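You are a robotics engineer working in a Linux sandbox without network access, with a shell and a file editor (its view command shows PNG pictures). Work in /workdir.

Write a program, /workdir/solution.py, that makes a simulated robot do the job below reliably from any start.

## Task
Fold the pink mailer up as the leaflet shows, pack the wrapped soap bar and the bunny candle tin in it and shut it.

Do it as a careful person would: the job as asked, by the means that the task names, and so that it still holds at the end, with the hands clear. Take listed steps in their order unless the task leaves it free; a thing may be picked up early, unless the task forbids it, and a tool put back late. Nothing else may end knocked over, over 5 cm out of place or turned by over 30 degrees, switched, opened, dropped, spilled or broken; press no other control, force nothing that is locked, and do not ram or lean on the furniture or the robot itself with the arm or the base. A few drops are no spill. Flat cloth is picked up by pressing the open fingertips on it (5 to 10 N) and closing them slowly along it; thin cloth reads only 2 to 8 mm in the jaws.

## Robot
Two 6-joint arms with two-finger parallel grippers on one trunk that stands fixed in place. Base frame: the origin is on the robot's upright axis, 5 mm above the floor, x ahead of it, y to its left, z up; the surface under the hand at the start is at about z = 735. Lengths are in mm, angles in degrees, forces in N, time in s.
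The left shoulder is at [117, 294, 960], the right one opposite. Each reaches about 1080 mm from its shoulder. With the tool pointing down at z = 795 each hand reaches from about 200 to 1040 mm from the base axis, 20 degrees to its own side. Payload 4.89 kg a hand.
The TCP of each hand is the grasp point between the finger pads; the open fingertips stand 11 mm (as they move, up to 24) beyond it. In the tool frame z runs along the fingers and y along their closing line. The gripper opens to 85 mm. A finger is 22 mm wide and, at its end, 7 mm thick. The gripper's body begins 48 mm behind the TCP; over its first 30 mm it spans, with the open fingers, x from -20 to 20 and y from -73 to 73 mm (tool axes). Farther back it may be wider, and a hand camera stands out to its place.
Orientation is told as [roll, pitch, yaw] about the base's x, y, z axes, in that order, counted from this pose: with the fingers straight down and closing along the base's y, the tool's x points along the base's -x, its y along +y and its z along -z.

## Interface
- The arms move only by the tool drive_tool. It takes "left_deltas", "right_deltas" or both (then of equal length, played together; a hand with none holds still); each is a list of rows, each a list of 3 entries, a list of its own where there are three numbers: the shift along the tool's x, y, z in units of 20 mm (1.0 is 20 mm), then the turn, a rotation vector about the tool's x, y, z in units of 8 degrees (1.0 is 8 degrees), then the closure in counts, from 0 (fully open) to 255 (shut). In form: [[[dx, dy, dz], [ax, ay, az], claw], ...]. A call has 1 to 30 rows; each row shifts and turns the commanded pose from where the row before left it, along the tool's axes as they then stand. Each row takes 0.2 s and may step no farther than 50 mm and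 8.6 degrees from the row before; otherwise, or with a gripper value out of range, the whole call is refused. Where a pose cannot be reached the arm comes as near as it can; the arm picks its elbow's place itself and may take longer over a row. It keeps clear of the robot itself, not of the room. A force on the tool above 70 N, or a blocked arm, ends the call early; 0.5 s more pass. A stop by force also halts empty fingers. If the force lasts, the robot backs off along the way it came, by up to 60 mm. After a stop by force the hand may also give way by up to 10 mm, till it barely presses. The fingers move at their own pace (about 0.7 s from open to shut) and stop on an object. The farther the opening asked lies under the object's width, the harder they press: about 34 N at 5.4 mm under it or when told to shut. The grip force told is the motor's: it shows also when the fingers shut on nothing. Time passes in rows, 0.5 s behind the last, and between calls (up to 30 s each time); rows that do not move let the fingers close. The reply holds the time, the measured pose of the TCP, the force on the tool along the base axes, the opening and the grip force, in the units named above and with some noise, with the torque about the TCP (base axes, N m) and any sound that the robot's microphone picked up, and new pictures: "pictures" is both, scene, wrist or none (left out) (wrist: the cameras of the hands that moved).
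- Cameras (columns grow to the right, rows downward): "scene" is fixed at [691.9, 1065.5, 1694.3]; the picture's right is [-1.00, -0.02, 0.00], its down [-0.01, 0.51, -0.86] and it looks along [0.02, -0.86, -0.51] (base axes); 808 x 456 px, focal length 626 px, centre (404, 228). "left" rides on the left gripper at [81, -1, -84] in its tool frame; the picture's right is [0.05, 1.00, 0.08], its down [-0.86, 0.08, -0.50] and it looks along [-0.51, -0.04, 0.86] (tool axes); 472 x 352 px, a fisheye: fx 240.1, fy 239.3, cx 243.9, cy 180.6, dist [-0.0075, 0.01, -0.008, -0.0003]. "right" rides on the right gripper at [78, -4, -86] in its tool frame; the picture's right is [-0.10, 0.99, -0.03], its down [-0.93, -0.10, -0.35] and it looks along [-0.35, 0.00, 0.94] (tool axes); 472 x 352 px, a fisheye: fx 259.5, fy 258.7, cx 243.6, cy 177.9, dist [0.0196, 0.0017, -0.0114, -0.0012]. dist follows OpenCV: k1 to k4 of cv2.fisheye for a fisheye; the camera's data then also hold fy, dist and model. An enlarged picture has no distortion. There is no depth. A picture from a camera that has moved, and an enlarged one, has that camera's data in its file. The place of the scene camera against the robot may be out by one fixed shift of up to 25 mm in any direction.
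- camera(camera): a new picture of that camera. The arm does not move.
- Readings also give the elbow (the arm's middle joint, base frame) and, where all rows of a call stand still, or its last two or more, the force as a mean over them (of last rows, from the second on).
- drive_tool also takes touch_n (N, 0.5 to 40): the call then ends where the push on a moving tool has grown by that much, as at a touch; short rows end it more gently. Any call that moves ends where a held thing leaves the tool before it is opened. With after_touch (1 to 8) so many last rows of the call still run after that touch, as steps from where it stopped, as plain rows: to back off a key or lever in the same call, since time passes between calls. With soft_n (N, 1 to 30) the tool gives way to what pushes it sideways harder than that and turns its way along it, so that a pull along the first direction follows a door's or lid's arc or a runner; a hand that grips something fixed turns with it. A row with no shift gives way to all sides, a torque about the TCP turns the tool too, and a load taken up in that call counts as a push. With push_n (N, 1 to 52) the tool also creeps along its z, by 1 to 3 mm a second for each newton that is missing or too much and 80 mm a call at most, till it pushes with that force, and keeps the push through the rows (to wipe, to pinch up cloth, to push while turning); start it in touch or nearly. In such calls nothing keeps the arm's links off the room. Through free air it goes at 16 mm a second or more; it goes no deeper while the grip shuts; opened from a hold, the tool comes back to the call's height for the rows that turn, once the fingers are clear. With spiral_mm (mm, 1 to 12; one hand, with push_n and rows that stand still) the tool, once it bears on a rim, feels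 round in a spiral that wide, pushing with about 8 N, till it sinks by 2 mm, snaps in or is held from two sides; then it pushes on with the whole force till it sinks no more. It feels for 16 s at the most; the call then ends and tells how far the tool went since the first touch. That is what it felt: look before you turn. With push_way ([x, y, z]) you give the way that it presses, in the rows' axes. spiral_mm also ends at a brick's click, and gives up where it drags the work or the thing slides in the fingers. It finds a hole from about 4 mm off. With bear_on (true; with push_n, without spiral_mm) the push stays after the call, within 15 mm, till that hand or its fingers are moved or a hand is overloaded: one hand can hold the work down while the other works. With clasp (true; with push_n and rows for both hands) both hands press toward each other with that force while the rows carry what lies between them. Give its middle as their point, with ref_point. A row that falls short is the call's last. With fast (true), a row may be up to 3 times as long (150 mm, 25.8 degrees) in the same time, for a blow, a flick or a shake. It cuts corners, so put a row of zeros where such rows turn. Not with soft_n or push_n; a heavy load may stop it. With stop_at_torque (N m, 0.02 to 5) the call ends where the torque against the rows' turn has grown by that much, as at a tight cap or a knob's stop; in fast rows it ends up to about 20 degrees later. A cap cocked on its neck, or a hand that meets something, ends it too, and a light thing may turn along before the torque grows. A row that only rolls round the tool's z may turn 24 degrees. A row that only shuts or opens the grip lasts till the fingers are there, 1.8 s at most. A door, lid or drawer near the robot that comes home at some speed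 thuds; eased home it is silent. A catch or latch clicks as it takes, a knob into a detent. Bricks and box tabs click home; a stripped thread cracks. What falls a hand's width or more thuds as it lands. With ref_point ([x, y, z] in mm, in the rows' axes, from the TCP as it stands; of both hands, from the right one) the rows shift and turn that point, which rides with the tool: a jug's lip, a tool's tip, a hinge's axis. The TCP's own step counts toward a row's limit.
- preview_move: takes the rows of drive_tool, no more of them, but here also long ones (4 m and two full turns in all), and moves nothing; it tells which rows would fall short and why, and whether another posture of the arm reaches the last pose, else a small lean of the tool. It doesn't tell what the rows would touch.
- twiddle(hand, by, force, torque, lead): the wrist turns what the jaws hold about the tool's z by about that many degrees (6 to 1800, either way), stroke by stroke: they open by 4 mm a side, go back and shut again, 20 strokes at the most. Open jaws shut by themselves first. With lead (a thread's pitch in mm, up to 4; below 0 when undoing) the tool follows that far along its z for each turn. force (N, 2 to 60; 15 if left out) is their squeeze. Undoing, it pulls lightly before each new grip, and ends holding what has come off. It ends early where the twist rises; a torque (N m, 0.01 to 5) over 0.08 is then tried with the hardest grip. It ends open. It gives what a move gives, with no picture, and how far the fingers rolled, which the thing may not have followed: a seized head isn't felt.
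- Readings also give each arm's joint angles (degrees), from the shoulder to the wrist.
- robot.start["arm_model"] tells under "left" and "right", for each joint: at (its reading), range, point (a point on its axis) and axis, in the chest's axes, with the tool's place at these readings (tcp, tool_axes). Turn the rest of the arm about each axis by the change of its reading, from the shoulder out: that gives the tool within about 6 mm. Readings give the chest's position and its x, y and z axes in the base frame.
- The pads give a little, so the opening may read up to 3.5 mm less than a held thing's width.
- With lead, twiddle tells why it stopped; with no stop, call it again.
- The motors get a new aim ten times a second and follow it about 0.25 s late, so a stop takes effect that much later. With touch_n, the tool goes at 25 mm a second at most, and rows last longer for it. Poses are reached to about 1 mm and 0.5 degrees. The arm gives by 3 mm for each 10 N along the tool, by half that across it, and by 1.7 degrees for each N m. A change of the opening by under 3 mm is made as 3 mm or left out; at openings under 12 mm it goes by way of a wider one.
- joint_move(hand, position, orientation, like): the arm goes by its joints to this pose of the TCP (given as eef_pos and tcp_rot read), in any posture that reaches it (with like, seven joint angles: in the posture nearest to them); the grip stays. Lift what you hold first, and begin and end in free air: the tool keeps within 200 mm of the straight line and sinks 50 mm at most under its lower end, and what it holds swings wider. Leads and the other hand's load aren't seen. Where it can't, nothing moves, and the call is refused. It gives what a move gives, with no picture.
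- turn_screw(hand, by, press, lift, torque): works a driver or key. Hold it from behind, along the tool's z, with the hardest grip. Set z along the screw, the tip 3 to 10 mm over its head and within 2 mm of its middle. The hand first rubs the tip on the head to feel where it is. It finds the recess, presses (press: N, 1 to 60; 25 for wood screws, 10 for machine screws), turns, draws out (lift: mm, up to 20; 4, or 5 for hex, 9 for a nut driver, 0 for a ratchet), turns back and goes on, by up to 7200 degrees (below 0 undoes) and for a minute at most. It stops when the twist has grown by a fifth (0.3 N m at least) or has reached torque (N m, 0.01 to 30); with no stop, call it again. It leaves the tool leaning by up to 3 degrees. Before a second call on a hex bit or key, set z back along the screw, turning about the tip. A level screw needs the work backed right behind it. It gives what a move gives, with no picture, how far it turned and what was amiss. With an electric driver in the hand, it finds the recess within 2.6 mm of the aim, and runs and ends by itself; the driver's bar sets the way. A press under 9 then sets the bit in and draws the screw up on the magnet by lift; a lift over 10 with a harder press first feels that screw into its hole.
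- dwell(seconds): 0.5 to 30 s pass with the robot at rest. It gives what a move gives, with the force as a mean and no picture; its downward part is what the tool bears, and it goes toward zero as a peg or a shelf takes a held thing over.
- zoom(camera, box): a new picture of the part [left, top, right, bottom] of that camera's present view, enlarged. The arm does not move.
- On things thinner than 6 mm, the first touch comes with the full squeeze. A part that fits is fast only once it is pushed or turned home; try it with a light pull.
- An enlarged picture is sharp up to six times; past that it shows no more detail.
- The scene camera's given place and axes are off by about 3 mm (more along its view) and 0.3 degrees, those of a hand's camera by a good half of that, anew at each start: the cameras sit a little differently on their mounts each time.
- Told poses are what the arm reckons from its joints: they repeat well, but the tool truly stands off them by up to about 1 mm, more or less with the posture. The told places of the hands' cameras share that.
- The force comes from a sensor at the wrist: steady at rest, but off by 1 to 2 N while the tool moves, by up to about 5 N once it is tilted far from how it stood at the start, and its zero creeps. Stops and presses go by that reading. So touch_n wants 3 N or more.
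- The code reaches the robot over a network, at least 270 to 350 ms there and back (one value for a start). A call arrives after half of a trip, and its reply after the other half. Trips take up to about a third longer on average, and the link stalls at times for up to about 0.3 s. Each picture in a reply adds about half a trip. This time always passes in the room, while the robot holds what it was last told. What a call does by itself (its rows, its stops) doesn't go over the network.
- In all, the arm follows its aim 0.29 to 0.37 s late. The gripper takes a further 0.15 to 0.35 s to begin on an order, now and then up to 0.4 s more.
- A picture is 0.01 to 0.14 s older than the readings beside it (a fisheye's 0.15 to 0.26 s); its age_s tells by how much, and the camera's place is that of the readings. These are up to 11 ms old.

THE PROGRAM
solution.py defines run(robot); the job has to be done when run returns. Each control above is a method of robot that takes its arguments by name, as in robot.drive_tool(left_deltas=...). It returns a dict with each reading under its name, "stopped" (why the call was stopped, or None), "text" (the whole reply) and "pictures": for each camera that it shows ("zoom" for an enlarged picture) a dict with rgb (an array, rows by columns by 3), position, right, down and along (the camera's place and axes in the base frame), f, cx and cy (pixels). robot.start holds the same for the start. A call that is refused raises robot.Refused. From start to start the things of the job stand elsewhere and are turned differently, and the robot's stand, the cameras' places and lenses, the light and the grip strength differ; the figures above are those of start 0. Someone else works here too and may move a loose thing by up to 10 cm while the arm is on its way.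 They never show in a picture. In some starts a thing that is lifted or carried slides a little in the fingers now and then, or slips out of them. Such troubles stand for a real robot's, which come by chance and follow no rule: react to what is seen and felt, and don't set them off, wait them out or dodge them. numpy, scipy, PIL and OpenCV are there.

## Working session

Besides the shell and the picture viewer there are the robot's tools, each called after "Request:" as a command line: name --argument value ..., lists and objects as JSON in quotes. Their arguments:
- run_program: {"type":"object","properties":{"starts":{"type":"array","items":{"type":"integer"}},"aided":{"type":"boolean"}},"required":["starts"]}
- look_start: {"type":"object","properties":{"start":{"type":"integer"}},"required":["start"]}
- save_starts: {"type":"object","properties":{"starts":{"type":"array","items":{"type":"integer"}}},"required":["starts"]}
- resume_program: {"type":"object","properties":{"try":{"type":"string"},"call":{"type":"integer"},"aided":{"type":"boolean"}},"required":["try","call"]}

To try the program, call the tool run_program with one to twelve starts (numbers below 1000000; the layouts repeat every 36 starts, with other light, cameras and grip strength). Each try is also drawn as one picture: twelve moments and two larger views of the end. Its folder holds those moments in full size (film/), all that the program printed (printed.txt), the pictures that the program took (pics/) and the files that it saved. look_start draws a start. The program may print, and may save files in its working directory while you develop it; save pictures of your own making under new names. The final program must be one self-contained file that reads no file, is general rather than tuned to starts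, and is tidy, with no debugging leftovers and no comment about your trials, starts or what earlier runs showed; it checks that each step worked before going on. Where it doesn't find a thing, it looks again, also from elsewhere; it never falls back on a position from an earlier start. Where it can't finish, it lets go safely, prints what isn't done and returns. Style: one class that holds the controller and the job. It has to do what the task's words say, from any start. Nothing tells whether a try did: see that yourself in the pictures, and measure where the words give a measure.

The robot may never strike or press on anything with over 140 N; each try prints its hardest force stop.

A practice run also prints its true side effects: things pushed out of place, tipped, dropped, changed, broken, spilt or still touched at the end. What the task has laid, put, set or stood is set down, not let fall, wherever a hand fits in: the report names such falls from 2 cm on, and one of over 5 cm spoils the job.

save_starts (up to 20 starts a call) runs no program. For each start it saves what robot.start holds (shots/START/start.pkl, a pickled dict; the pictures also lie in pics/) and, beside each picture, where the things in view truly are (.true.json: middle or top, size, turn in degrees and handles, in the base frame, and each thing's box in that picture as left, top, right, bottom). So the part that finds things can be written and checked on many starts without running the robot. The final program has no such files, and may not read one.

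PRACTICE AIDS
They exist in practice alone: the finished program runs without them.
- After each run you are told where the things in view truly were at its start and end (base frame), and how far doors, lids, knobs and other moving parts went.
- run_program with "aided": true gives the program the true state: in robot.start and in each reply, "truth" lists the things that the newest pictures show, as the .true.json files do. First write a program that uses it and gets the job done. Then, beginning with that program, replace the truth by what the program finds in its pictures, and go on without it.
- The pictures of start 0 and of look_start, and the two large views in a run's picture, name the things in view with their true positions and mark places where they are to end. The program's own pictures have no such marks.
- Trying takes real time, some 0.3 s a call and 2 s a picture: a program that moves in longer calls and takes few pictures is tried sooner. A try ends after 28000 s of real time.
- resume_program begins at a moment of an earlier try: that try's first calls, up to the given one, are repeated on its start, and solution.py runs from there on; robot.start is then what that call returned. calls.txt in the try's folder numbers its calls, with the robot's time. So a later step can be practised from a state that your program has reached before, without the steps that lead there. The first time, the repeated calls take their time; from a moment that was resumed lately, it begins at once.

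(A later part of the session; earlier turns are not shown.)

Request:
run_program --starts '[1,2,3,7,8,10]' --aided true

```text
start 1: the program ran to its end; ended at 653 s after 254 calls; force stops 0; side effects: none; picture: runs/042_start1/film.png
truly, at the start (base frame, mm): pink mailer middle [829.0, 301.0, 743.0], turned 153.0 degrees; wrapped soap bar middle [982.0, -15.0, 751.0], turned 142.0 degrees; pink mailer inside top [827.0, 297.0, 744.0], turned 153.0 degrees; bunny candle tin middle [762.0, 530.0, 750.0], turned -171.0 degrees; striped carousel roof middle [591.0, 614.0, 765.0], turned -115.0 degrees; pink mailer right inner wall middle [656.0, 389.0, 743.0], turned to -0.0 degrees (shut 90.0, open 0.0); flowered carousel column middle [460.0, 779.0, 792.0], turned -110.0 degrees; pink mailer right wall top middle [686.0, 373.0, 743.0], turned to -0.0 degrees (shut 90.0, open 0.0); pink mailer right outer wall middle [718.0, 358.0, 743.0], turned to -0.0 degrees (shut 90.0, open 0.0); pink mailer right front ear middle [766.0, 425.0, 743.0], turned to -0.0 degrees (shut 90.0, open 0.0); carousel ceiling plate middle [685.0, 783.0, 752.0], turned -32.0 degrees; pink mailer right back ear middle [692.0, 279.0, 743.0], turned to 0.0 degrees (shut 90.0, open 0.0)
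truly, at the end (base frame, mm): pink mailer middle [606.0, 177.0, 743.0], turned -72.0 degrees; wrapped soap bar middle [664.0, -31.0, 751.0], turned -163.0 degrees; pink mailer inside top [610.0, 178.0, 744.0], turned -72.0 degrees; bunny candle tin middle [762.0, 530.0, 750.0], turned -171.0 degrees; pink mailer tuck flap middle [642.0, 189.0, 928.0], turned to 35.3 degrees (shut 90.0, open 0.0); pink mailer lid middle [657.0, 193.0, 856.0], turned to -0.1 degrees (shut 90.0, open 0.0); pink mailer left lid wing middle [624.0, 293.0, 855.0], turned to 0.2 degrees (shut 90.0, open 0.0); pink mailer right lid wing middle [689.0, 93.0, 855.0], turned to 0.2 degrees (shut 90.0, open 0.0); pink mailer left wall top middle [579.0, 263.0, 805.0], turned to 93.3 degrees (shut 90.0, open 0.0); pink mailer right wall top middle [634.0, 91.0, 806.0], turned to 91.8 degrees (shut 90.0, open 0.0); pink mailer left inner wall middle [580.0, 259.0, 775.0], turned to 86.0 degrees (shut 90.0, open 0.0); pink mailer front wall middle [558.0, 161.0, 774.0], turned to 90.8 degrees (shut 90.0, open 0.0); pink mailer left outer wall middle [578.0, 266.0, 774.0], turned to 89.6 degrees (shut 90.0, open 0.0); pink mailer back wall middle [656.0, 193.0, 774.0], turned to 89.3 degrees (shut 90.0, open 0.0); pink mailer right inner wall middle [633.0, 95.0, 775.0], turned to 87.5 degrees (shut 90.0, open 0.0); pink mailer right outer wall middle [635.0, 88.0, 774.0], turned to 89.6 degrees (shut 90.0, open 0.0)
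truly, parts that move: pink mailer right inner wall turns from 90 (shut) to 0 (open) degrees: -0 at the start, -0 to 132 on the way, 87.5 at the end; pink mailer right wall top turns from 90 (shut) to 0 (open) degrees: -0 at the start, -0.8 to 94.8 on the way, 91.8 at the end; pink mailer right outer wall turns from 90 (shut) to 0 (open) degrees: -0 at the start, -0 to 90.5 on the way, 89.6 at the end; pink mailer right front ear turns from 90 (shut) to 0 (open) degrees: -0 at the start, -48 to 158.3 on the way, 89.5 at the end; pink mailer right back ear turns from 90 (shut) to 0 (open) degrees: 0 at the start, -43.2 to 157.4 on the way, 89.4 at the end; pink mailer right lid wing turns from 90 (shut) to 0 (open) degrees: 0 at the start, 0 to 0.2 on the way, 0.2 at the end; pink mailer back wall turns from 90 (shut) to 0 (open) degrees: -0 at the start, -0 to 152 on the way, 89.3 at the end; pink mailer lid turns from 90 (shut) to 0 (open) degrees: -0 at the start, -3.8 to 10.4 on the way, -0.1 at the end
Could not pack the soap: the soap is not in the jaws.

start 2: the program ran to its end; ended at 523 s after 188 calls; force stops 1, the hardest at 114 N; side effects: gift mailer is still touched; gift mailer right side is still touched; gift mailer right roll is still touched; gift mailer right inner is still touched; picture: runs/042_start2/film.png
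truly, at the start (base frame, mm): pink mailer middle [640.0, -140.0, 741.0], turned 109.0 degrees; wrapped soap bar middle [744.0, 88.0, 750.0], turned 68.0 degrees; pink mailer inside top [636.0, -141.0, 742.0], turned 109.0 degrees; bunny candle tin middle [709.0, -437.0, 749.0], turned -135.0 degrees; pink mailer left lid wing middle [518.0, -292.0, 741.0], turned to 0.0 degrees (shut 90.0, open 0.0); pink mailer tuck flap middle [410.0, -218.0, 741.0], turned to -0.0 degrees (shut 90.0, open 0.0); pink mailer left back ear middle [599.0, -273.0, 741.0], turned to 0.0 degrees (shut 90.0, open 0.0); pink mailer right inner wall middle [578.0, 44.0, 741.0], turned to -0.0 degrees (shut 90.0, open 0.0); pink mailer lid middle [484.0, -193.0, 741.0], turned to -0.0 degrees (shut 90.0, open 0.0); pink mailer right wall top middle [589.0, 11.0, 741.0], turned to -0.0 degrees (shut 90.0, open 0.0); pink mailer right outer wall middle [600.0, -22.0, 741.0], turned to -0.0 degrees (shut 90.0, open 0.0); pink mailer right back ear middle [527.0, -60.0, 741.0], turned to 0.0 degrees (shut 90.0, open 0.0); pink mailer right front ear middle [681.0, -7.0, 741.0], turned to -0.0 degrees (shut 90.0, open 0.0); pink mailer back wall middle [561.0, -167.0, 741.0], turned to -0.0 degrees (shut 90.0, open 0.0); pink mailer left wall top middle [691.0, -292.0, 741.0], turned to -0.0 degrees (shut 90.0, open 0.0); pink mailer left inner wall middle [702.0, -324.0, 741.0], turned to -0.0 degrees (shut 90.0, open 0.0)
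truly, at the end (base frame, mm): pink mailer middle [474.0, -101.0, 741.0], turned -92.0 degrees; wrapped soap bar middle [744.0, 88.0, 750.0], turned 68.0 degrees; pink mailer inside top [478.0, -101.0, 742.0], turned -92.0 degrees; bunny candle tin middle [709.0, -437.0, 749.0], turned -135.0 degrees; pink mailer right outer wall middle [471.0, -195.0, 773.0], turned to 89.6 degrees (shut 90.0, open 0.0); pink mailer right inner wall middle [471.0, -188.0, 773.0], turned to 85.5 degrees (shut 90.0, open 0.0); pink mailer right wall top middle [471.0, -191.0, 804.0], turned to 94.9 degrees (shut 90.0, open 0.0); pink mailer right front ear middle [443.0, -190.0, 770.0], turned to 89.5 degrees (shut 90.0, open 0.0); pink mailer left back ear middle [507.0, -13.0, 771.0], turned to 90.2 degrees (shut 90.0, open 0.0); pink mailer back wall middle [526.0, -103.0, 772.0], turned to 89.0 degrees (shut 90.0, open 0.0); pink mailer left front ear middle [449.0, -9.0, 770.0], turned to 87.2 degrees (shut 90.0, open 0.0); pink mailer front wall middle [423.0, -100.0, 772.0], turned to 91.0 degrees (shut 90.0, open 0.0); pink mailer left outer wall middle [478.0, 24.0, 741.0], turned to 0.8 degrees (shut 90.0, open 0.0); pink mailer right lid wing middle [524.0, -208.0, 854.0], turned to 0.1 degrees (shut 90.0, open 0.0); pink mailer lid middle [528.0, -103.0, 854.0], turned to -0.1 degrees (shut 90.0, open 0.0); pink mailer left lid wing middle [531.0, 2.0, 854.0], turned to 0.0 degrees (shut 90.0, open 0.0)
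truly, parts that move: pink mailer left lid wing turns from 90 (shut) to 0 (open) degrees: 0 at the start, 0 to 0 on the way, 0 at the end; pink mailer tuck flap turns from 90 (shut) to 0 (open) degrees: -0 at the start, -0 to 75.9 on the way, 36.3 at the end; pink mailer left back ear turns from 90 (shut) to 0 (open) degrees: 0 at the start, -43.1 to 157.8 on the way, 90.2 at the end; pink mailer right inner wall turns from 90 (shut) to 0 (open) degrees: -0 at the start, -0 to 133.1 on the way, 85.5 at the end; pink mailer lid turns from 90 (shut) to 0 (open) degrees: -0 at the start, -8.4 to 12 on the way, -0.1 at the end; pink mailer right wall top turns from 90 (shut) to 0 (open) degrees: -0 at the start, -0.7 to 94.9 on the way, 94.9 at the end; pink mailer right outer wall turns from 90 (shut) to 0 (open) degrees: -0 at the start, -0 to 90.5 on the way, 89.6 at the end; pink mailer right back ear turns from 90 (shut) to 0 (open) degrees: 0 at the start, -43.1 to 156.7 on the way, 89.5 at the end
Could not roll the right side wall in: a move was stopped (stopped in row 2 (left hand): the force on the tool passed its limit at 114 N (the readings are from after the stop); the commanded pose is now the measured one).

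start 3: the program ran to its end; ended at 284 s after 108 calls; force stops 2, the hardest at 90 N; side effects: gift mailer left inner is still touched; picture: runs/042_start3/film.png
truly, at the start (base frame, mm): pink mailer middle [719.0, -62.0, 740.0], turned -94.0 degrees; wrapped soap bar middle [952.0, -210.0, 749.0], turned 88.0 degrees; pink mailer inside top [723.0, -63.0, 741.0], turned -94.0 degrees; bunny candle tin middle [868.0, 325.0, 747.0], turned -80.0 degrees; pink mailer right inner wall middle [704.0, -256.0, 740.0], turned to -0.0 degrees (shut 90.0, open 0.0); pink mailer right wall top middle [707.0, -222.0, 740.0], turned to -0.0 degrees (shut 90.0, open 0.0); pink mailer right front ear middle [629.0, -168.0, 740.0], turned to -0.0 degrees (shut 90.0, open 0.0); pink mailer right outer wall middle [709.0, -187.0, 740.0], turned to -0.0 degrees (shut 90.0, open 0.0); pink mailer left inner wall middle [733.0, 131.0, 740.0], turned to -0.0 degrees (shut 90.0, open 0.0); pink mailer left front ear middle [646.0, 56.0, 740.0], turned to -0.0 degrees (shut 90.0, open 0.0); pink mailer left wall top middle [731.0, 97.0, 740.0], turned to -0.0 degrees (shut 90.0, open 0.0); pink mailer left outer wall middle [728.0, 62.0, 740.0], turned to -0.0 degrees (shut 90.0, open 0.0); pink mailer right back ear middle [791.0, -181.0, 740.0], turned to 0.0 degrees (shut 90.0, open 0.0); striped carousel roof middle [600.0, 434.0, 762.0], turned -126.0 degrees; pink mailer front wall middle [636.0, -56.0, 740.0], turned to 0.0 degrees (shut 90.0, open 0.0); pink mailer left back ear middle [808.0, 44.0, 740.0], turned to 0.0 degrees (shut 90.0, open 0.0)
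truly, at the end (base frame, mm): pink mailer middle [540.0, 30.0, 740.0], turned -91.0 degrees; wrapped soap bar middle [843.0, -275.0, 749.0], turned 118.0 degrees; pink mailer inside top [544.0, 30.0, 741.0], turned -91.0 degrees; bunny candle tin middle [868.0, 325.0, 747.0], turned -80.0 degrees; pink mailer left wall top middle [544.0, 190.0, 740.0], turned to -0.6 degrees (shut 90.0, open 0.0); pink mailer left inner wall middle [545.0, 224.0, 740.0], turned to 0.6 degrees (shut 90.0, open 0.0); pink mailer left outer wall middle [543.0, 155.0, 740.0], turned to 0.1 degrees (shut 90.0, open 0.0); pink mailer left back ear middle [602.0, 140.0, 770.0], turned to -19.5 degrees (shut 90.0, open 0.0); pink mailer left front ear middle [478.0, 143.0, 768.0], turned to -22.1 degrees (shut 90.0, open 0.0); pink mailer left lid wing middle [595.0, 134.0, 853.0], turned to 0.1 degrees (shut 90.0, open 0.0); pink mailer tuck flap middle [578.0, 30.0, 926.0], turned to 34.6 degrees (shut 90.0, open 0.0); pink mailer back wall middle [592.0, 29.0, 771.0], turned to 89.3 degrees (shut 90.0, open 0.0); pink mailer front wall middle [484.0, 32.0, 771.0], turned to 81.4 degrees (shut 90.0, open 0.0); pink mailer right lid wing middle [590.0, -76.0, 853.0], turned to 0.1 degrees (shut 90.0, open 0.0); pink mailer lid middle [593.0, 29.0, 853.0], turned to -0.0 degrees (shut 90.0, open 0.0); striped carousel roof middle [600.0, 434.0, 762.0], turned -126.0 degrees
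truly, parts that move: pink mailer right inner wall turns from 90 (shut) to 0 (open) degrees: -0 at the start, -0 to -0 on the way, -0 at the end; pink mailer right wall top turns from 90 (shut) to 0 (open) degrees: -0 at the start, -0 to -0 on the way, 0 at the end; pink mailer right front ear turns from 90 (shut) to 0 (open) degrees: -0 at the start, -45.3 to -0 on the way, -22.1 at the end; pink mailer right outer wall turns from 90 (shut) to 0 (open) degrees: -0 at the start, -0 to 0.8 on the way, 0 at the end; pink mailer left inner wall turns from 90 (shut) to 0 (open) degrees: -0 at the start, -0 to 0.9 on the way, 0.6 at the end; pink mailer left front ear turns from 90 (shut) to 0 (open) degrees: -0 at the start, -45.3 to -0 on the way, -22.1 at the end; pink mailer left wall top turns from 90 (shut) to 0 (open) degrees: -0 at the start, -0.8 to -0 on the way, -0.6 at the end; pink mailer left outer wall turns from 90 (shut) to 0 (open) degrees: -0 at the start, -0 to 0.1 on the way, 0.1 at the end
Could not fold the right ears in: a move was stopped (stopped in row 2 (left hand): the force on the tool passed its limit at 90 N (the readings are from after the stop); the commanded pose is now the measured one).

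start 7: the program ran to its end; ended at 524 s after 189 calls; force stops 1, the hardest at 79 N; side effects: gift mailer is still touched; gift mailer right side is still touched; gift mailer right roll is still touched; gift mailer right inner is still touched; picture: runs/042_start7/film.png
truly, at the start (base frame, mm): pink mailer middle [807.0, -132.0, 735.0], turned -179.0 degrees; wrapped soap bar middle [817.0, -552.0, 744.0], turned 111.0 degrees; pink mailer inside top [807.0, -136.0, 737.0], turned -179.0 degrees; bunny candle tin middle [796.0, 68.0, 742.0], turned 131.0 degrees; pink mailer right lid wing middle [705.0, -297.0, 735.0], turned to 0.0 degrees (shut 90.0, open 0.0); pink mailer tuck flap middle [811.0, -374.0, 735.0], turned to -0.0 degrees (shut 90.0, open 0.0); pink mailer right back ear middle [696.0, -215.0, 735.0], turned to 0.0 degrees (shut 90.0, open 0.0); pink mailer lid middle [810.0, -296.0, 735.0], turned to -0.0 degrees (shut 90.0, open 0.0); flowered carousel column middle [714.0, 340.0, 786.0], turned -86.0 degrees; striped carousel roof middle [756.0, 221.0, 759.0], turned -120.0 degrees; pink mailer right front ear middle [694.0, -52.0, 735.0], turned to -0.0 degrees (shut 90.0, open 0.0); pink mailer back wall middle [809.0, -215.0, 735.0], turned to -0.0 degrees (shut 90.0, open 0.0); pink mailer right inner wall middle [614.0, -134.0, 735.0], turned to -0.0 degrees (shut 90.0, open 0.0); pink mailer right wall top middle [648.0, -134.0, 735.0], turned to -0.0 degrees (shut 90.0, open 0.0); pink mailer right outer wall middle [682.0, -133.0, 735.0], turned to -0.0 degrees (shut 90.0, open 0.0); pink mailer left lid wing middle [915.0, -294.0, 735.0], turned to 0.0 degrees (shut 90.0, open 0.0)
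truly, at the end (base frame, mm): pink mailer middle [560.0, -183.0, 735.0], turned -91.0 degrees; wrapped soap bar middle [817.0, -552.0, 744.0], turned 111.0 degrees; pink mailer inside top [564.0, -183.0, 737.0], turned -91.0 degrees; bunny candle tin middle [796.0, 68.0, 742.0], turned 131.0 degrees; pink mailer right outer wall middle [558.0, -277.0, 767.0], turned to 89.7 degrees (shut 90.0, open 0.0); pink mailer right inner wall middle [558.0, -270.0, 767.0], turned to 85.5 degrees (shut 90.0, open 0.0); pink mailer right wall top middle [558.0, -273.0, 798.0], turned to 94.9 degrees (shut 90.0, open 0.0); pink mailer right front ear middle [530.0, -273.0, 765.0], turned to 89.5 degrees (shut 90.0, open 0.0); pink mailer left back ear middle [592.0, -93.0, 766.0], turned to 88.3 degrees (shut 90.0, open 0.0); pink mailer back wall middle [612.0, -184.0, 767.0], turned to 88.8 degrees (shut 90.0, open 0.0); pink mailer left front ear middle [534.0, -92.0, 765.0], turned to 89.1 degrees (shut 90.0, open 0.0); pink mailer front wall middle [509.0, -182.0, 767.0], turned to 91.0 degrees (shut 90.0, open 0.0); pink mailer left outer wall middle [563.0, -58.0, 736.0], turned to 0.8 degrees (shut 90.0, open 0.0); pink mailer right lid wing middle [612.0, -289.0, 848.0], turned to 0.1 degrees (shut 90.0, open 0.0); pink mailer lid middle [614.0, -184.0, 848.0], turned to -0.2 degrees (shut 90.0, open 0.0); pink mailer left lid wing middle [616.0, -79.0, 848.0], turned to 0.1 degrees (shut 90.0, open 0.0)
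truly, parts that move: pink mailer right lid wing turns from 90 (shut) to 0 (open) degrees: 0 at the start, 0 to 0.2 on the way, 0.1 at the end; pink mailer tuck flap turns from 90 (shut) to 0 (open) degrees: -0 at the start, -0 to 75.3 on the way, 36.2 at the end; pink mailer right back ear turns from 90 (shut) to 0 (open) degrees: 0 at the start, -46.8 to 155.1 on the way, 89.5 at the end; pink mailer lid turns from 90 (shut) to 0 (open) degrees: -0 at the start, -4.1 to 12.6 on the way, -0.2 at the end; pink mailer right front ear turns from 90 (shut) to 0 (open) degrees: -0 at the start, -48.9 to 161.5 on the way, 89.5 at the end; pink mailer back wall turns from 90 (shut) to 0 (open) degrees: -0 at the start, -0 to 153 on the way, 88.8 at the end; pink mailer right inner wall turns from 90 (shut) to 0 (open) degrees: -0 at the start, -0 to 132 on the way, 85.5 at the end; pink mailer right wall top turns from 90 (shut) to 0 (open) degrees: -0 at the start, -0.7 to 94.9 on the way, 94.9 at the end
Could not roll the right side wall in: a move was stopped (stopped in row 3 (left hand): the force on the tool passed its limit at 79 N (the readings are from after the stop); the commanded pose is now the measured one).

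start 8: the program ran to its end; ended at 898 s after 339 calls; force stops 0; side effects: none; picture: runs/042_start8/film.png
truly, at the start (base frame, mm): pink mailer middle [691.0, -68.0, 745.0], turned -45.0 degrees; wrapped soap bar middle [870.0, -388.0, 754.0], turned -72.0 degrees; pink mailer inside top [694.0, -65.0, 747.0], turned -45.0 degrees; bunny candle tin middle [856.0, 205.0, 753.0], turned 110.0 degrees; pink mailer left inner wall middle [554.0, 69.0, 745.0], turned to -0.0 degrees (shut 90.0, open 0.0); pink mailer left wall top middle [578.0, 45.0, 745.0], turned to -0.0 degrees (shut 90.0, open 0.0); striped carousel roof middle [718.0, 357.0, 768.0], turned -40.0 degrees; pink mailer left back ear middle [669.0, 69.0, 745.0], turned to 0.0 degrees (shut 90.0, open 0.0); pink mailer left lid wing middle [732.0, 122.0, 745.0], turned to 0.0 degrees (shut 90.0, open 0.0); pink mailer left outer wall middle [602.0, 20.0, 745.0], turned to -0.0 degrees (shut 90.0, open 0.0); pink mailer left front ear middle [553.0, -47.0, 745.0], turned to -0.0 degrees (shut 90.0, open 0.0); flowered carousel column middle [625.0, 536.0, 795.0], turned -35.0 degrees; pink mailer back wall middle [749.0, -9.0, 745.0], turned to -0.0 degrees (shut 90.0, open 0.0); pink mailer lid middle [807.0, 48.0, 745.0], turned to -0.0 degrees (shut 90.0, open 0.0); pink mailer right front ear middle [713.0, -205.0, 745.0], turned to -0.0 degrees (shut 90.0, open 0.0); pink mailer tuck flap middle [862.0, 103.0, 745.0], turned to -0.0 degrees (shut 90.0, open 0.0)
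truly, at the end (base frame, mm): pink mailer left wall top middle [471.0, 48.0, 808.0], turned to 93.3 degrees (shut 90.0, open 0.0); pink mailer right wall top middle [449.0, -131.0, 808.0], turned to 90.0 degrees (shut 90.0, open 0.0); pink mailer left lid wing middle [471.0, 37.0, 783.0], turned to 97.1 degrees (shut 90.0, open 0.0); pink mailer right lid wing middle [452.0, -121.0, 783.0], turned to 95.8 degrees (shut 90.0, open 0.0); pink mailer left outer wall middle [472.0, 52.0, 777.0], turned to 89.6 degrees (shut 90.0, open 0.0); pink mailer right outer wall middle [449.0, -134.0, 777.0], turned to 89.6 degrees (shut 90.0, open 0.0); pink mailer left inner wall middle [471.0, 44.0, 777.0], turned to 86.0 degrees (shut 90.0, open 0.0); pink mailer right inner wall middle [450.0, -127.0, 778.0], turned to 89.4 degrees (shut 90.0, open 0.0); pink mailer lid middle [460.0, -41.0, 806.0], turned to 91.4 degrees (shut 90.0, open 0.0); pink mailer front wall middle [409.0, -35.0, 777.0], turned to 89.2 degrees (shut 90.0, open 0.0); pink mailer back wall middle [511.0, -47.0, 777.0], turned to 91.2 degrees (shut 90.0, open 0.0)
truly, parts that move: pink mailer left inner wall turns from 90 (shut) to 0 (open) degrees: -0 at the start, -0 to 128.7 on the way, 86 at the end; pink mailer left wall top turns from 90 (shut) to 0 (open) degrees: -0 at the start, -0.8 to 94.9 on the way, 93.3 at the end; pink mailer left back ear turns from 90 (shut) to 0 (open) degrees: 0 at the start, -29.1 to 156.3 on the way, 89.5 at the end; pink mailer left lid wing turns from 90 (shut) to 0 (open) degrees: 0 at the start, 0 to 168.7 on the way, 97.1 at the end; pink mailer left outer wall turns from 90 (shut) to 0 (open) degrees: -0 at the start, -0.1 to 90.5 on the way, 89.6 at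 the end; pink mailer left front ear turns from 90 (shut) to 0 (open) degrees: -0 at the start, -39.4 to 160.7 on the way, 89.4 at the end; pink mailer back wall turns from 90 (shut) to 0 (open) degrees: -0 at the start, -0 to 148.9 on the way, 91.2 at the end; pink mailer lid turns from 90 (shut) to 0 (open) degrees: -0 at the start, -2.7 to 91.5 on the way, 91.4 at the end
Could not fold the front wall up: the fold front stands at 115 degrees.
Could not shut the lid: the fold lid stands at 76 degrees.
The mailer is packed and shut.

start 10: the program ran to its end; ended at 975 s after 363 calls; force stops 0; side effects: none; picture: runs/042_start10/film.png
truly, at the start (base frame, mm): pink mailer middle [671.0, -469.0, 748.0], turned 63.0 degrees; wrapped soap bar middle [712.0, -106.0, 756.0], turned 107.0 degrees; pink mailer inside top [668.0, -467.0, 750.0], turned 63.0 degrees; bunny candle tin middle [809.0, -690.0, 756.0], turned -17.0 degrees; striped carousel roof middle [811.0, 76.0, 771.0], turned -119.0 degrees; pink mailer right lid wing middle [574.0, -300.0, 748.0], turned to 0.0 degrees (shut 90.0, open 0.0); pink mailer left lid wing middle [477.0, -486.0, 748.0], turned to 0.0 degrees (shut 90.0, open 0.0); pink mailer left back ear middle [547.0, -531.0, 748.0], turned to 0.0 degrees (shut 90.0, open 0.0); pink mailer tuck flap middle [456.0, -357.0, 748.0], turned to -0.0 degrees (shut 90.0, open 0.0); pink mailer right back ear middle [651.0, -331.0, 748.0], turned to 0.0 degrees (shut 90.0, open 0.0); pink mailer lid middle [525.0, -393.0, 748.0], turned to -0.0 degrees (shut 90.0, open 0.0); flowered carousel column middle [775.0, 251.0, 803.0], turned -102.0 degrees; pink mailer right inner wall middle [761.0, -297.0, 748.0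], turned to -0.0 degrees (shut 90.0, open 0.0); pink mailer left inner wall middle [582.0, -640.0, 748.0], turned to -0.0 degrees (shut 90.0, open 0.0); pink mailer right wall top middle [745.0, -327.0, 748.0], turned to -0.0 degrees (shut 90.0, open 0.0); pink mailer left wall top middle [598.0, -610.0, 748.0], turned to -0.0 degrees (shut 90.0, open 0.0)
truly, at the end (base frame, mm): pink mailer left wall top middle [522.0, -146.0, 811.0], turned to 90.5 degrees (shut 90.0, open 0.0); pink mailer right wall top middle [478.0, -321.0, 811.0], turned to 93.0 degrees (shut 90.0, open 0.0); pink mailer left lid wing middle [521.0, -156.0, 786.0], turned to 94.4 degrees (shut 90.0, open 0.0); pink mailer right lid wing middle [482.0, -312.0, 786.0], turned to 95.1 degrees (shut 90.0, open 0.0); pink mailer left outer wall middle [522.0, -143.0, 780.0], turned to 89.6 degrees (shut 90.0, open 0.0); pink mailer left inner wall middle [521.0, -150.0, 780.0], turned to 88.9 degrees (shut 90.0, open 0.0); pink mailer right outer wall middle [477.0, -325.0, 780.0], turned to 89.6 degrees (shut 90.0, open 0.0); pink mailer right inner wall middle [479.0, -318.0, 780.0], turned to 86.3 degrees (shut 90.0, open 0.0); pink mailer lid middle [500.0, -234.0, 809.0], turned to 91.4 degrees (shut 90.0, open 0.0); pink mailer front wall middle [449.0, -221.0, 779.0], turned to 89.2 degrees (shut 90.0, open 0.0); pink mailer tuck flap middle [452.0, -222.0, 778.0], turned to 88.1 degrees (shut 90.0, open 0.0); pink mailer back wall middle [549.0, -246.0, 780.0], turned to 91.2 degrees (shut 90.0, open 0.0); striped carousel roof middle [811.0, 76.0, 771.0], turned -119.0 degrees
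truly, parts that move: pink mailer right lid wing turns from 90 (shut) to 0 (open) degrees: 0 at the start, 0 to 165.1 on the way, 95.1 at the end; pink mailer left lid wing turns from 90 (shut) to 0 (open) degrees: 0 at the start, -0.2 to 165.9 on the way, 94.4 at the end; pink mailer left back ear turns from 90 (shut) to 0 (open) degrees: 0 at the start, -37.6 to 157.1 on the way, 89.5 at the end; pink mailer tuck flap turns from 90 (shut) to 0 (open) degrees: -0 at the start, -0 to 116.3 on the way, 88.1 at the end; pink mailer right back ear turns from 90 (shut) to 0 (open) degrees: 0 at the start, -37.6 to 155.9 on the way, 89.5 at the end; pink mailer lid turns from 90 (shut) to 0 (open) degrees: -0 at the start, -2.8 to 91.5 on the way, 91.4 at the end; pink mailer right inner wall turns from 90 (shut) to 0 (open) degrees: -0 at the start, -0 to 130 on the way, 86.3 at the end; pink mailer left inner wall turns from 90 (shut) to 0 (open) degrees: -0 at the start, -0 to 130 on the way, 88.9 at the end
Could not fold the front wall up: the fold front stands at 114 degrees.
Could not pack the soap: the load has slipped out of the jaws.
Could not shut the lid: the fold lid stands at 74 degrees.
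The mailer is packed and shut.
```

```bash
cd /workdir; ./S 042
```

```text
## 042_start1  spot 13 [607.8 179.5 738.3 -73.8] [145. 530.] -1
FAIL 10 ('the soap is not in the jaws')
FAIL 10 ('the soap was not found')
END t652 P@[ 0.1 -1.8 1.7] y0.2 t0 bw=89 fw=91 lbe=89 lfe=90 liw=86 low=90 lwt=93 rwt=92 tf=35
## 042_start10  spot -1 [ 533.5 -234.1 746.7 -90. ] [145. 550.] 1
FAIL 1 ('the fold front stands at 114 degrees')
FAIL 10 ('the load has slipped out of the jaws')
FAIL 15 ('the fold lid stands at 74 degrees')
END t973 P@[-1.2 0.4 1.4] y0.3 t0 lbe=90 lfe=89 liw=89 llw=94 low=90 lwt=90 l=91 rfe=89 riw=86 rlw=95 row=90 rwt=93
## 042_start2  spot 6 [470.8 -99.5 741. -92.5] [225. 530.] 1
FAIL 8 ('a move was stopped (stopped in row 2 (left hand): the force on the tool passed its limit at 114 N (the readings are from after the stop); the commanded pose is now the measured one)')
FAIL 8 ("the side wall's tab did not click home")
END t523 P@[-0.6 -0.4 2.7] y0.0 t0 bw=89 fw=91 lbe=90 lfe=87 riw=86 row=90 rwt=95
## 042_start3  spot 20 [541.2 29.8 736.6 -90. ] [205. 550.] 1
FAIL 6 ('a move was stopped (stopped in row 2 (left hand): the force on the tool passed its limit at 90 N (the readings are from after the stop); the commanded pose is now the measured one)')
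FAIL 6 ('a move was stopped (stopped in row 2 (left hand): the force on the tool passed its limit at 78 N (the readings are from after the stop); the commanded pose is now the measured one)')
END t284 P@[-0.5 1.7 1.5] y-0.4 t0 bw=89 fw=81 lbe=-20 lfe=-22 tf=35
## 042_start7  spot 32 [ 562. -179. 728.8 -90. ] [165. 510.] 1
FAIL 8 ('a move was stopped (stopped in row 3 (left hand): the force on the tool passed its limit at 79 N (the readings are from after the stop); the commanded pose is now the measured one)')
FAIL 8 ("the side wall's tab did not click home")
END t523 P@[-1.4 -0.3 0.4] y0.1 t0 bw=89 fw=91 lbe=88 lfe=89 rbe=90 rfe=90 riw=86 row=90 rwt=95
## 042_start8  spot 32 [493.4 -40.3 743.5 -85. ] [105. 530.] 1
FAIL 1 ('the fold front stands at 115 degrees')
FAIL 15 ('the fold lid stands at 76 degrees')
END t897 P@[-0.5 0.4 1.6] y0.1 t0 lbe=90 lfe=89 liw=86 llw=97 low=90 lwt=93 l=91 rfe=89 riw=89 rlw=96 row=90 rwt=90
```

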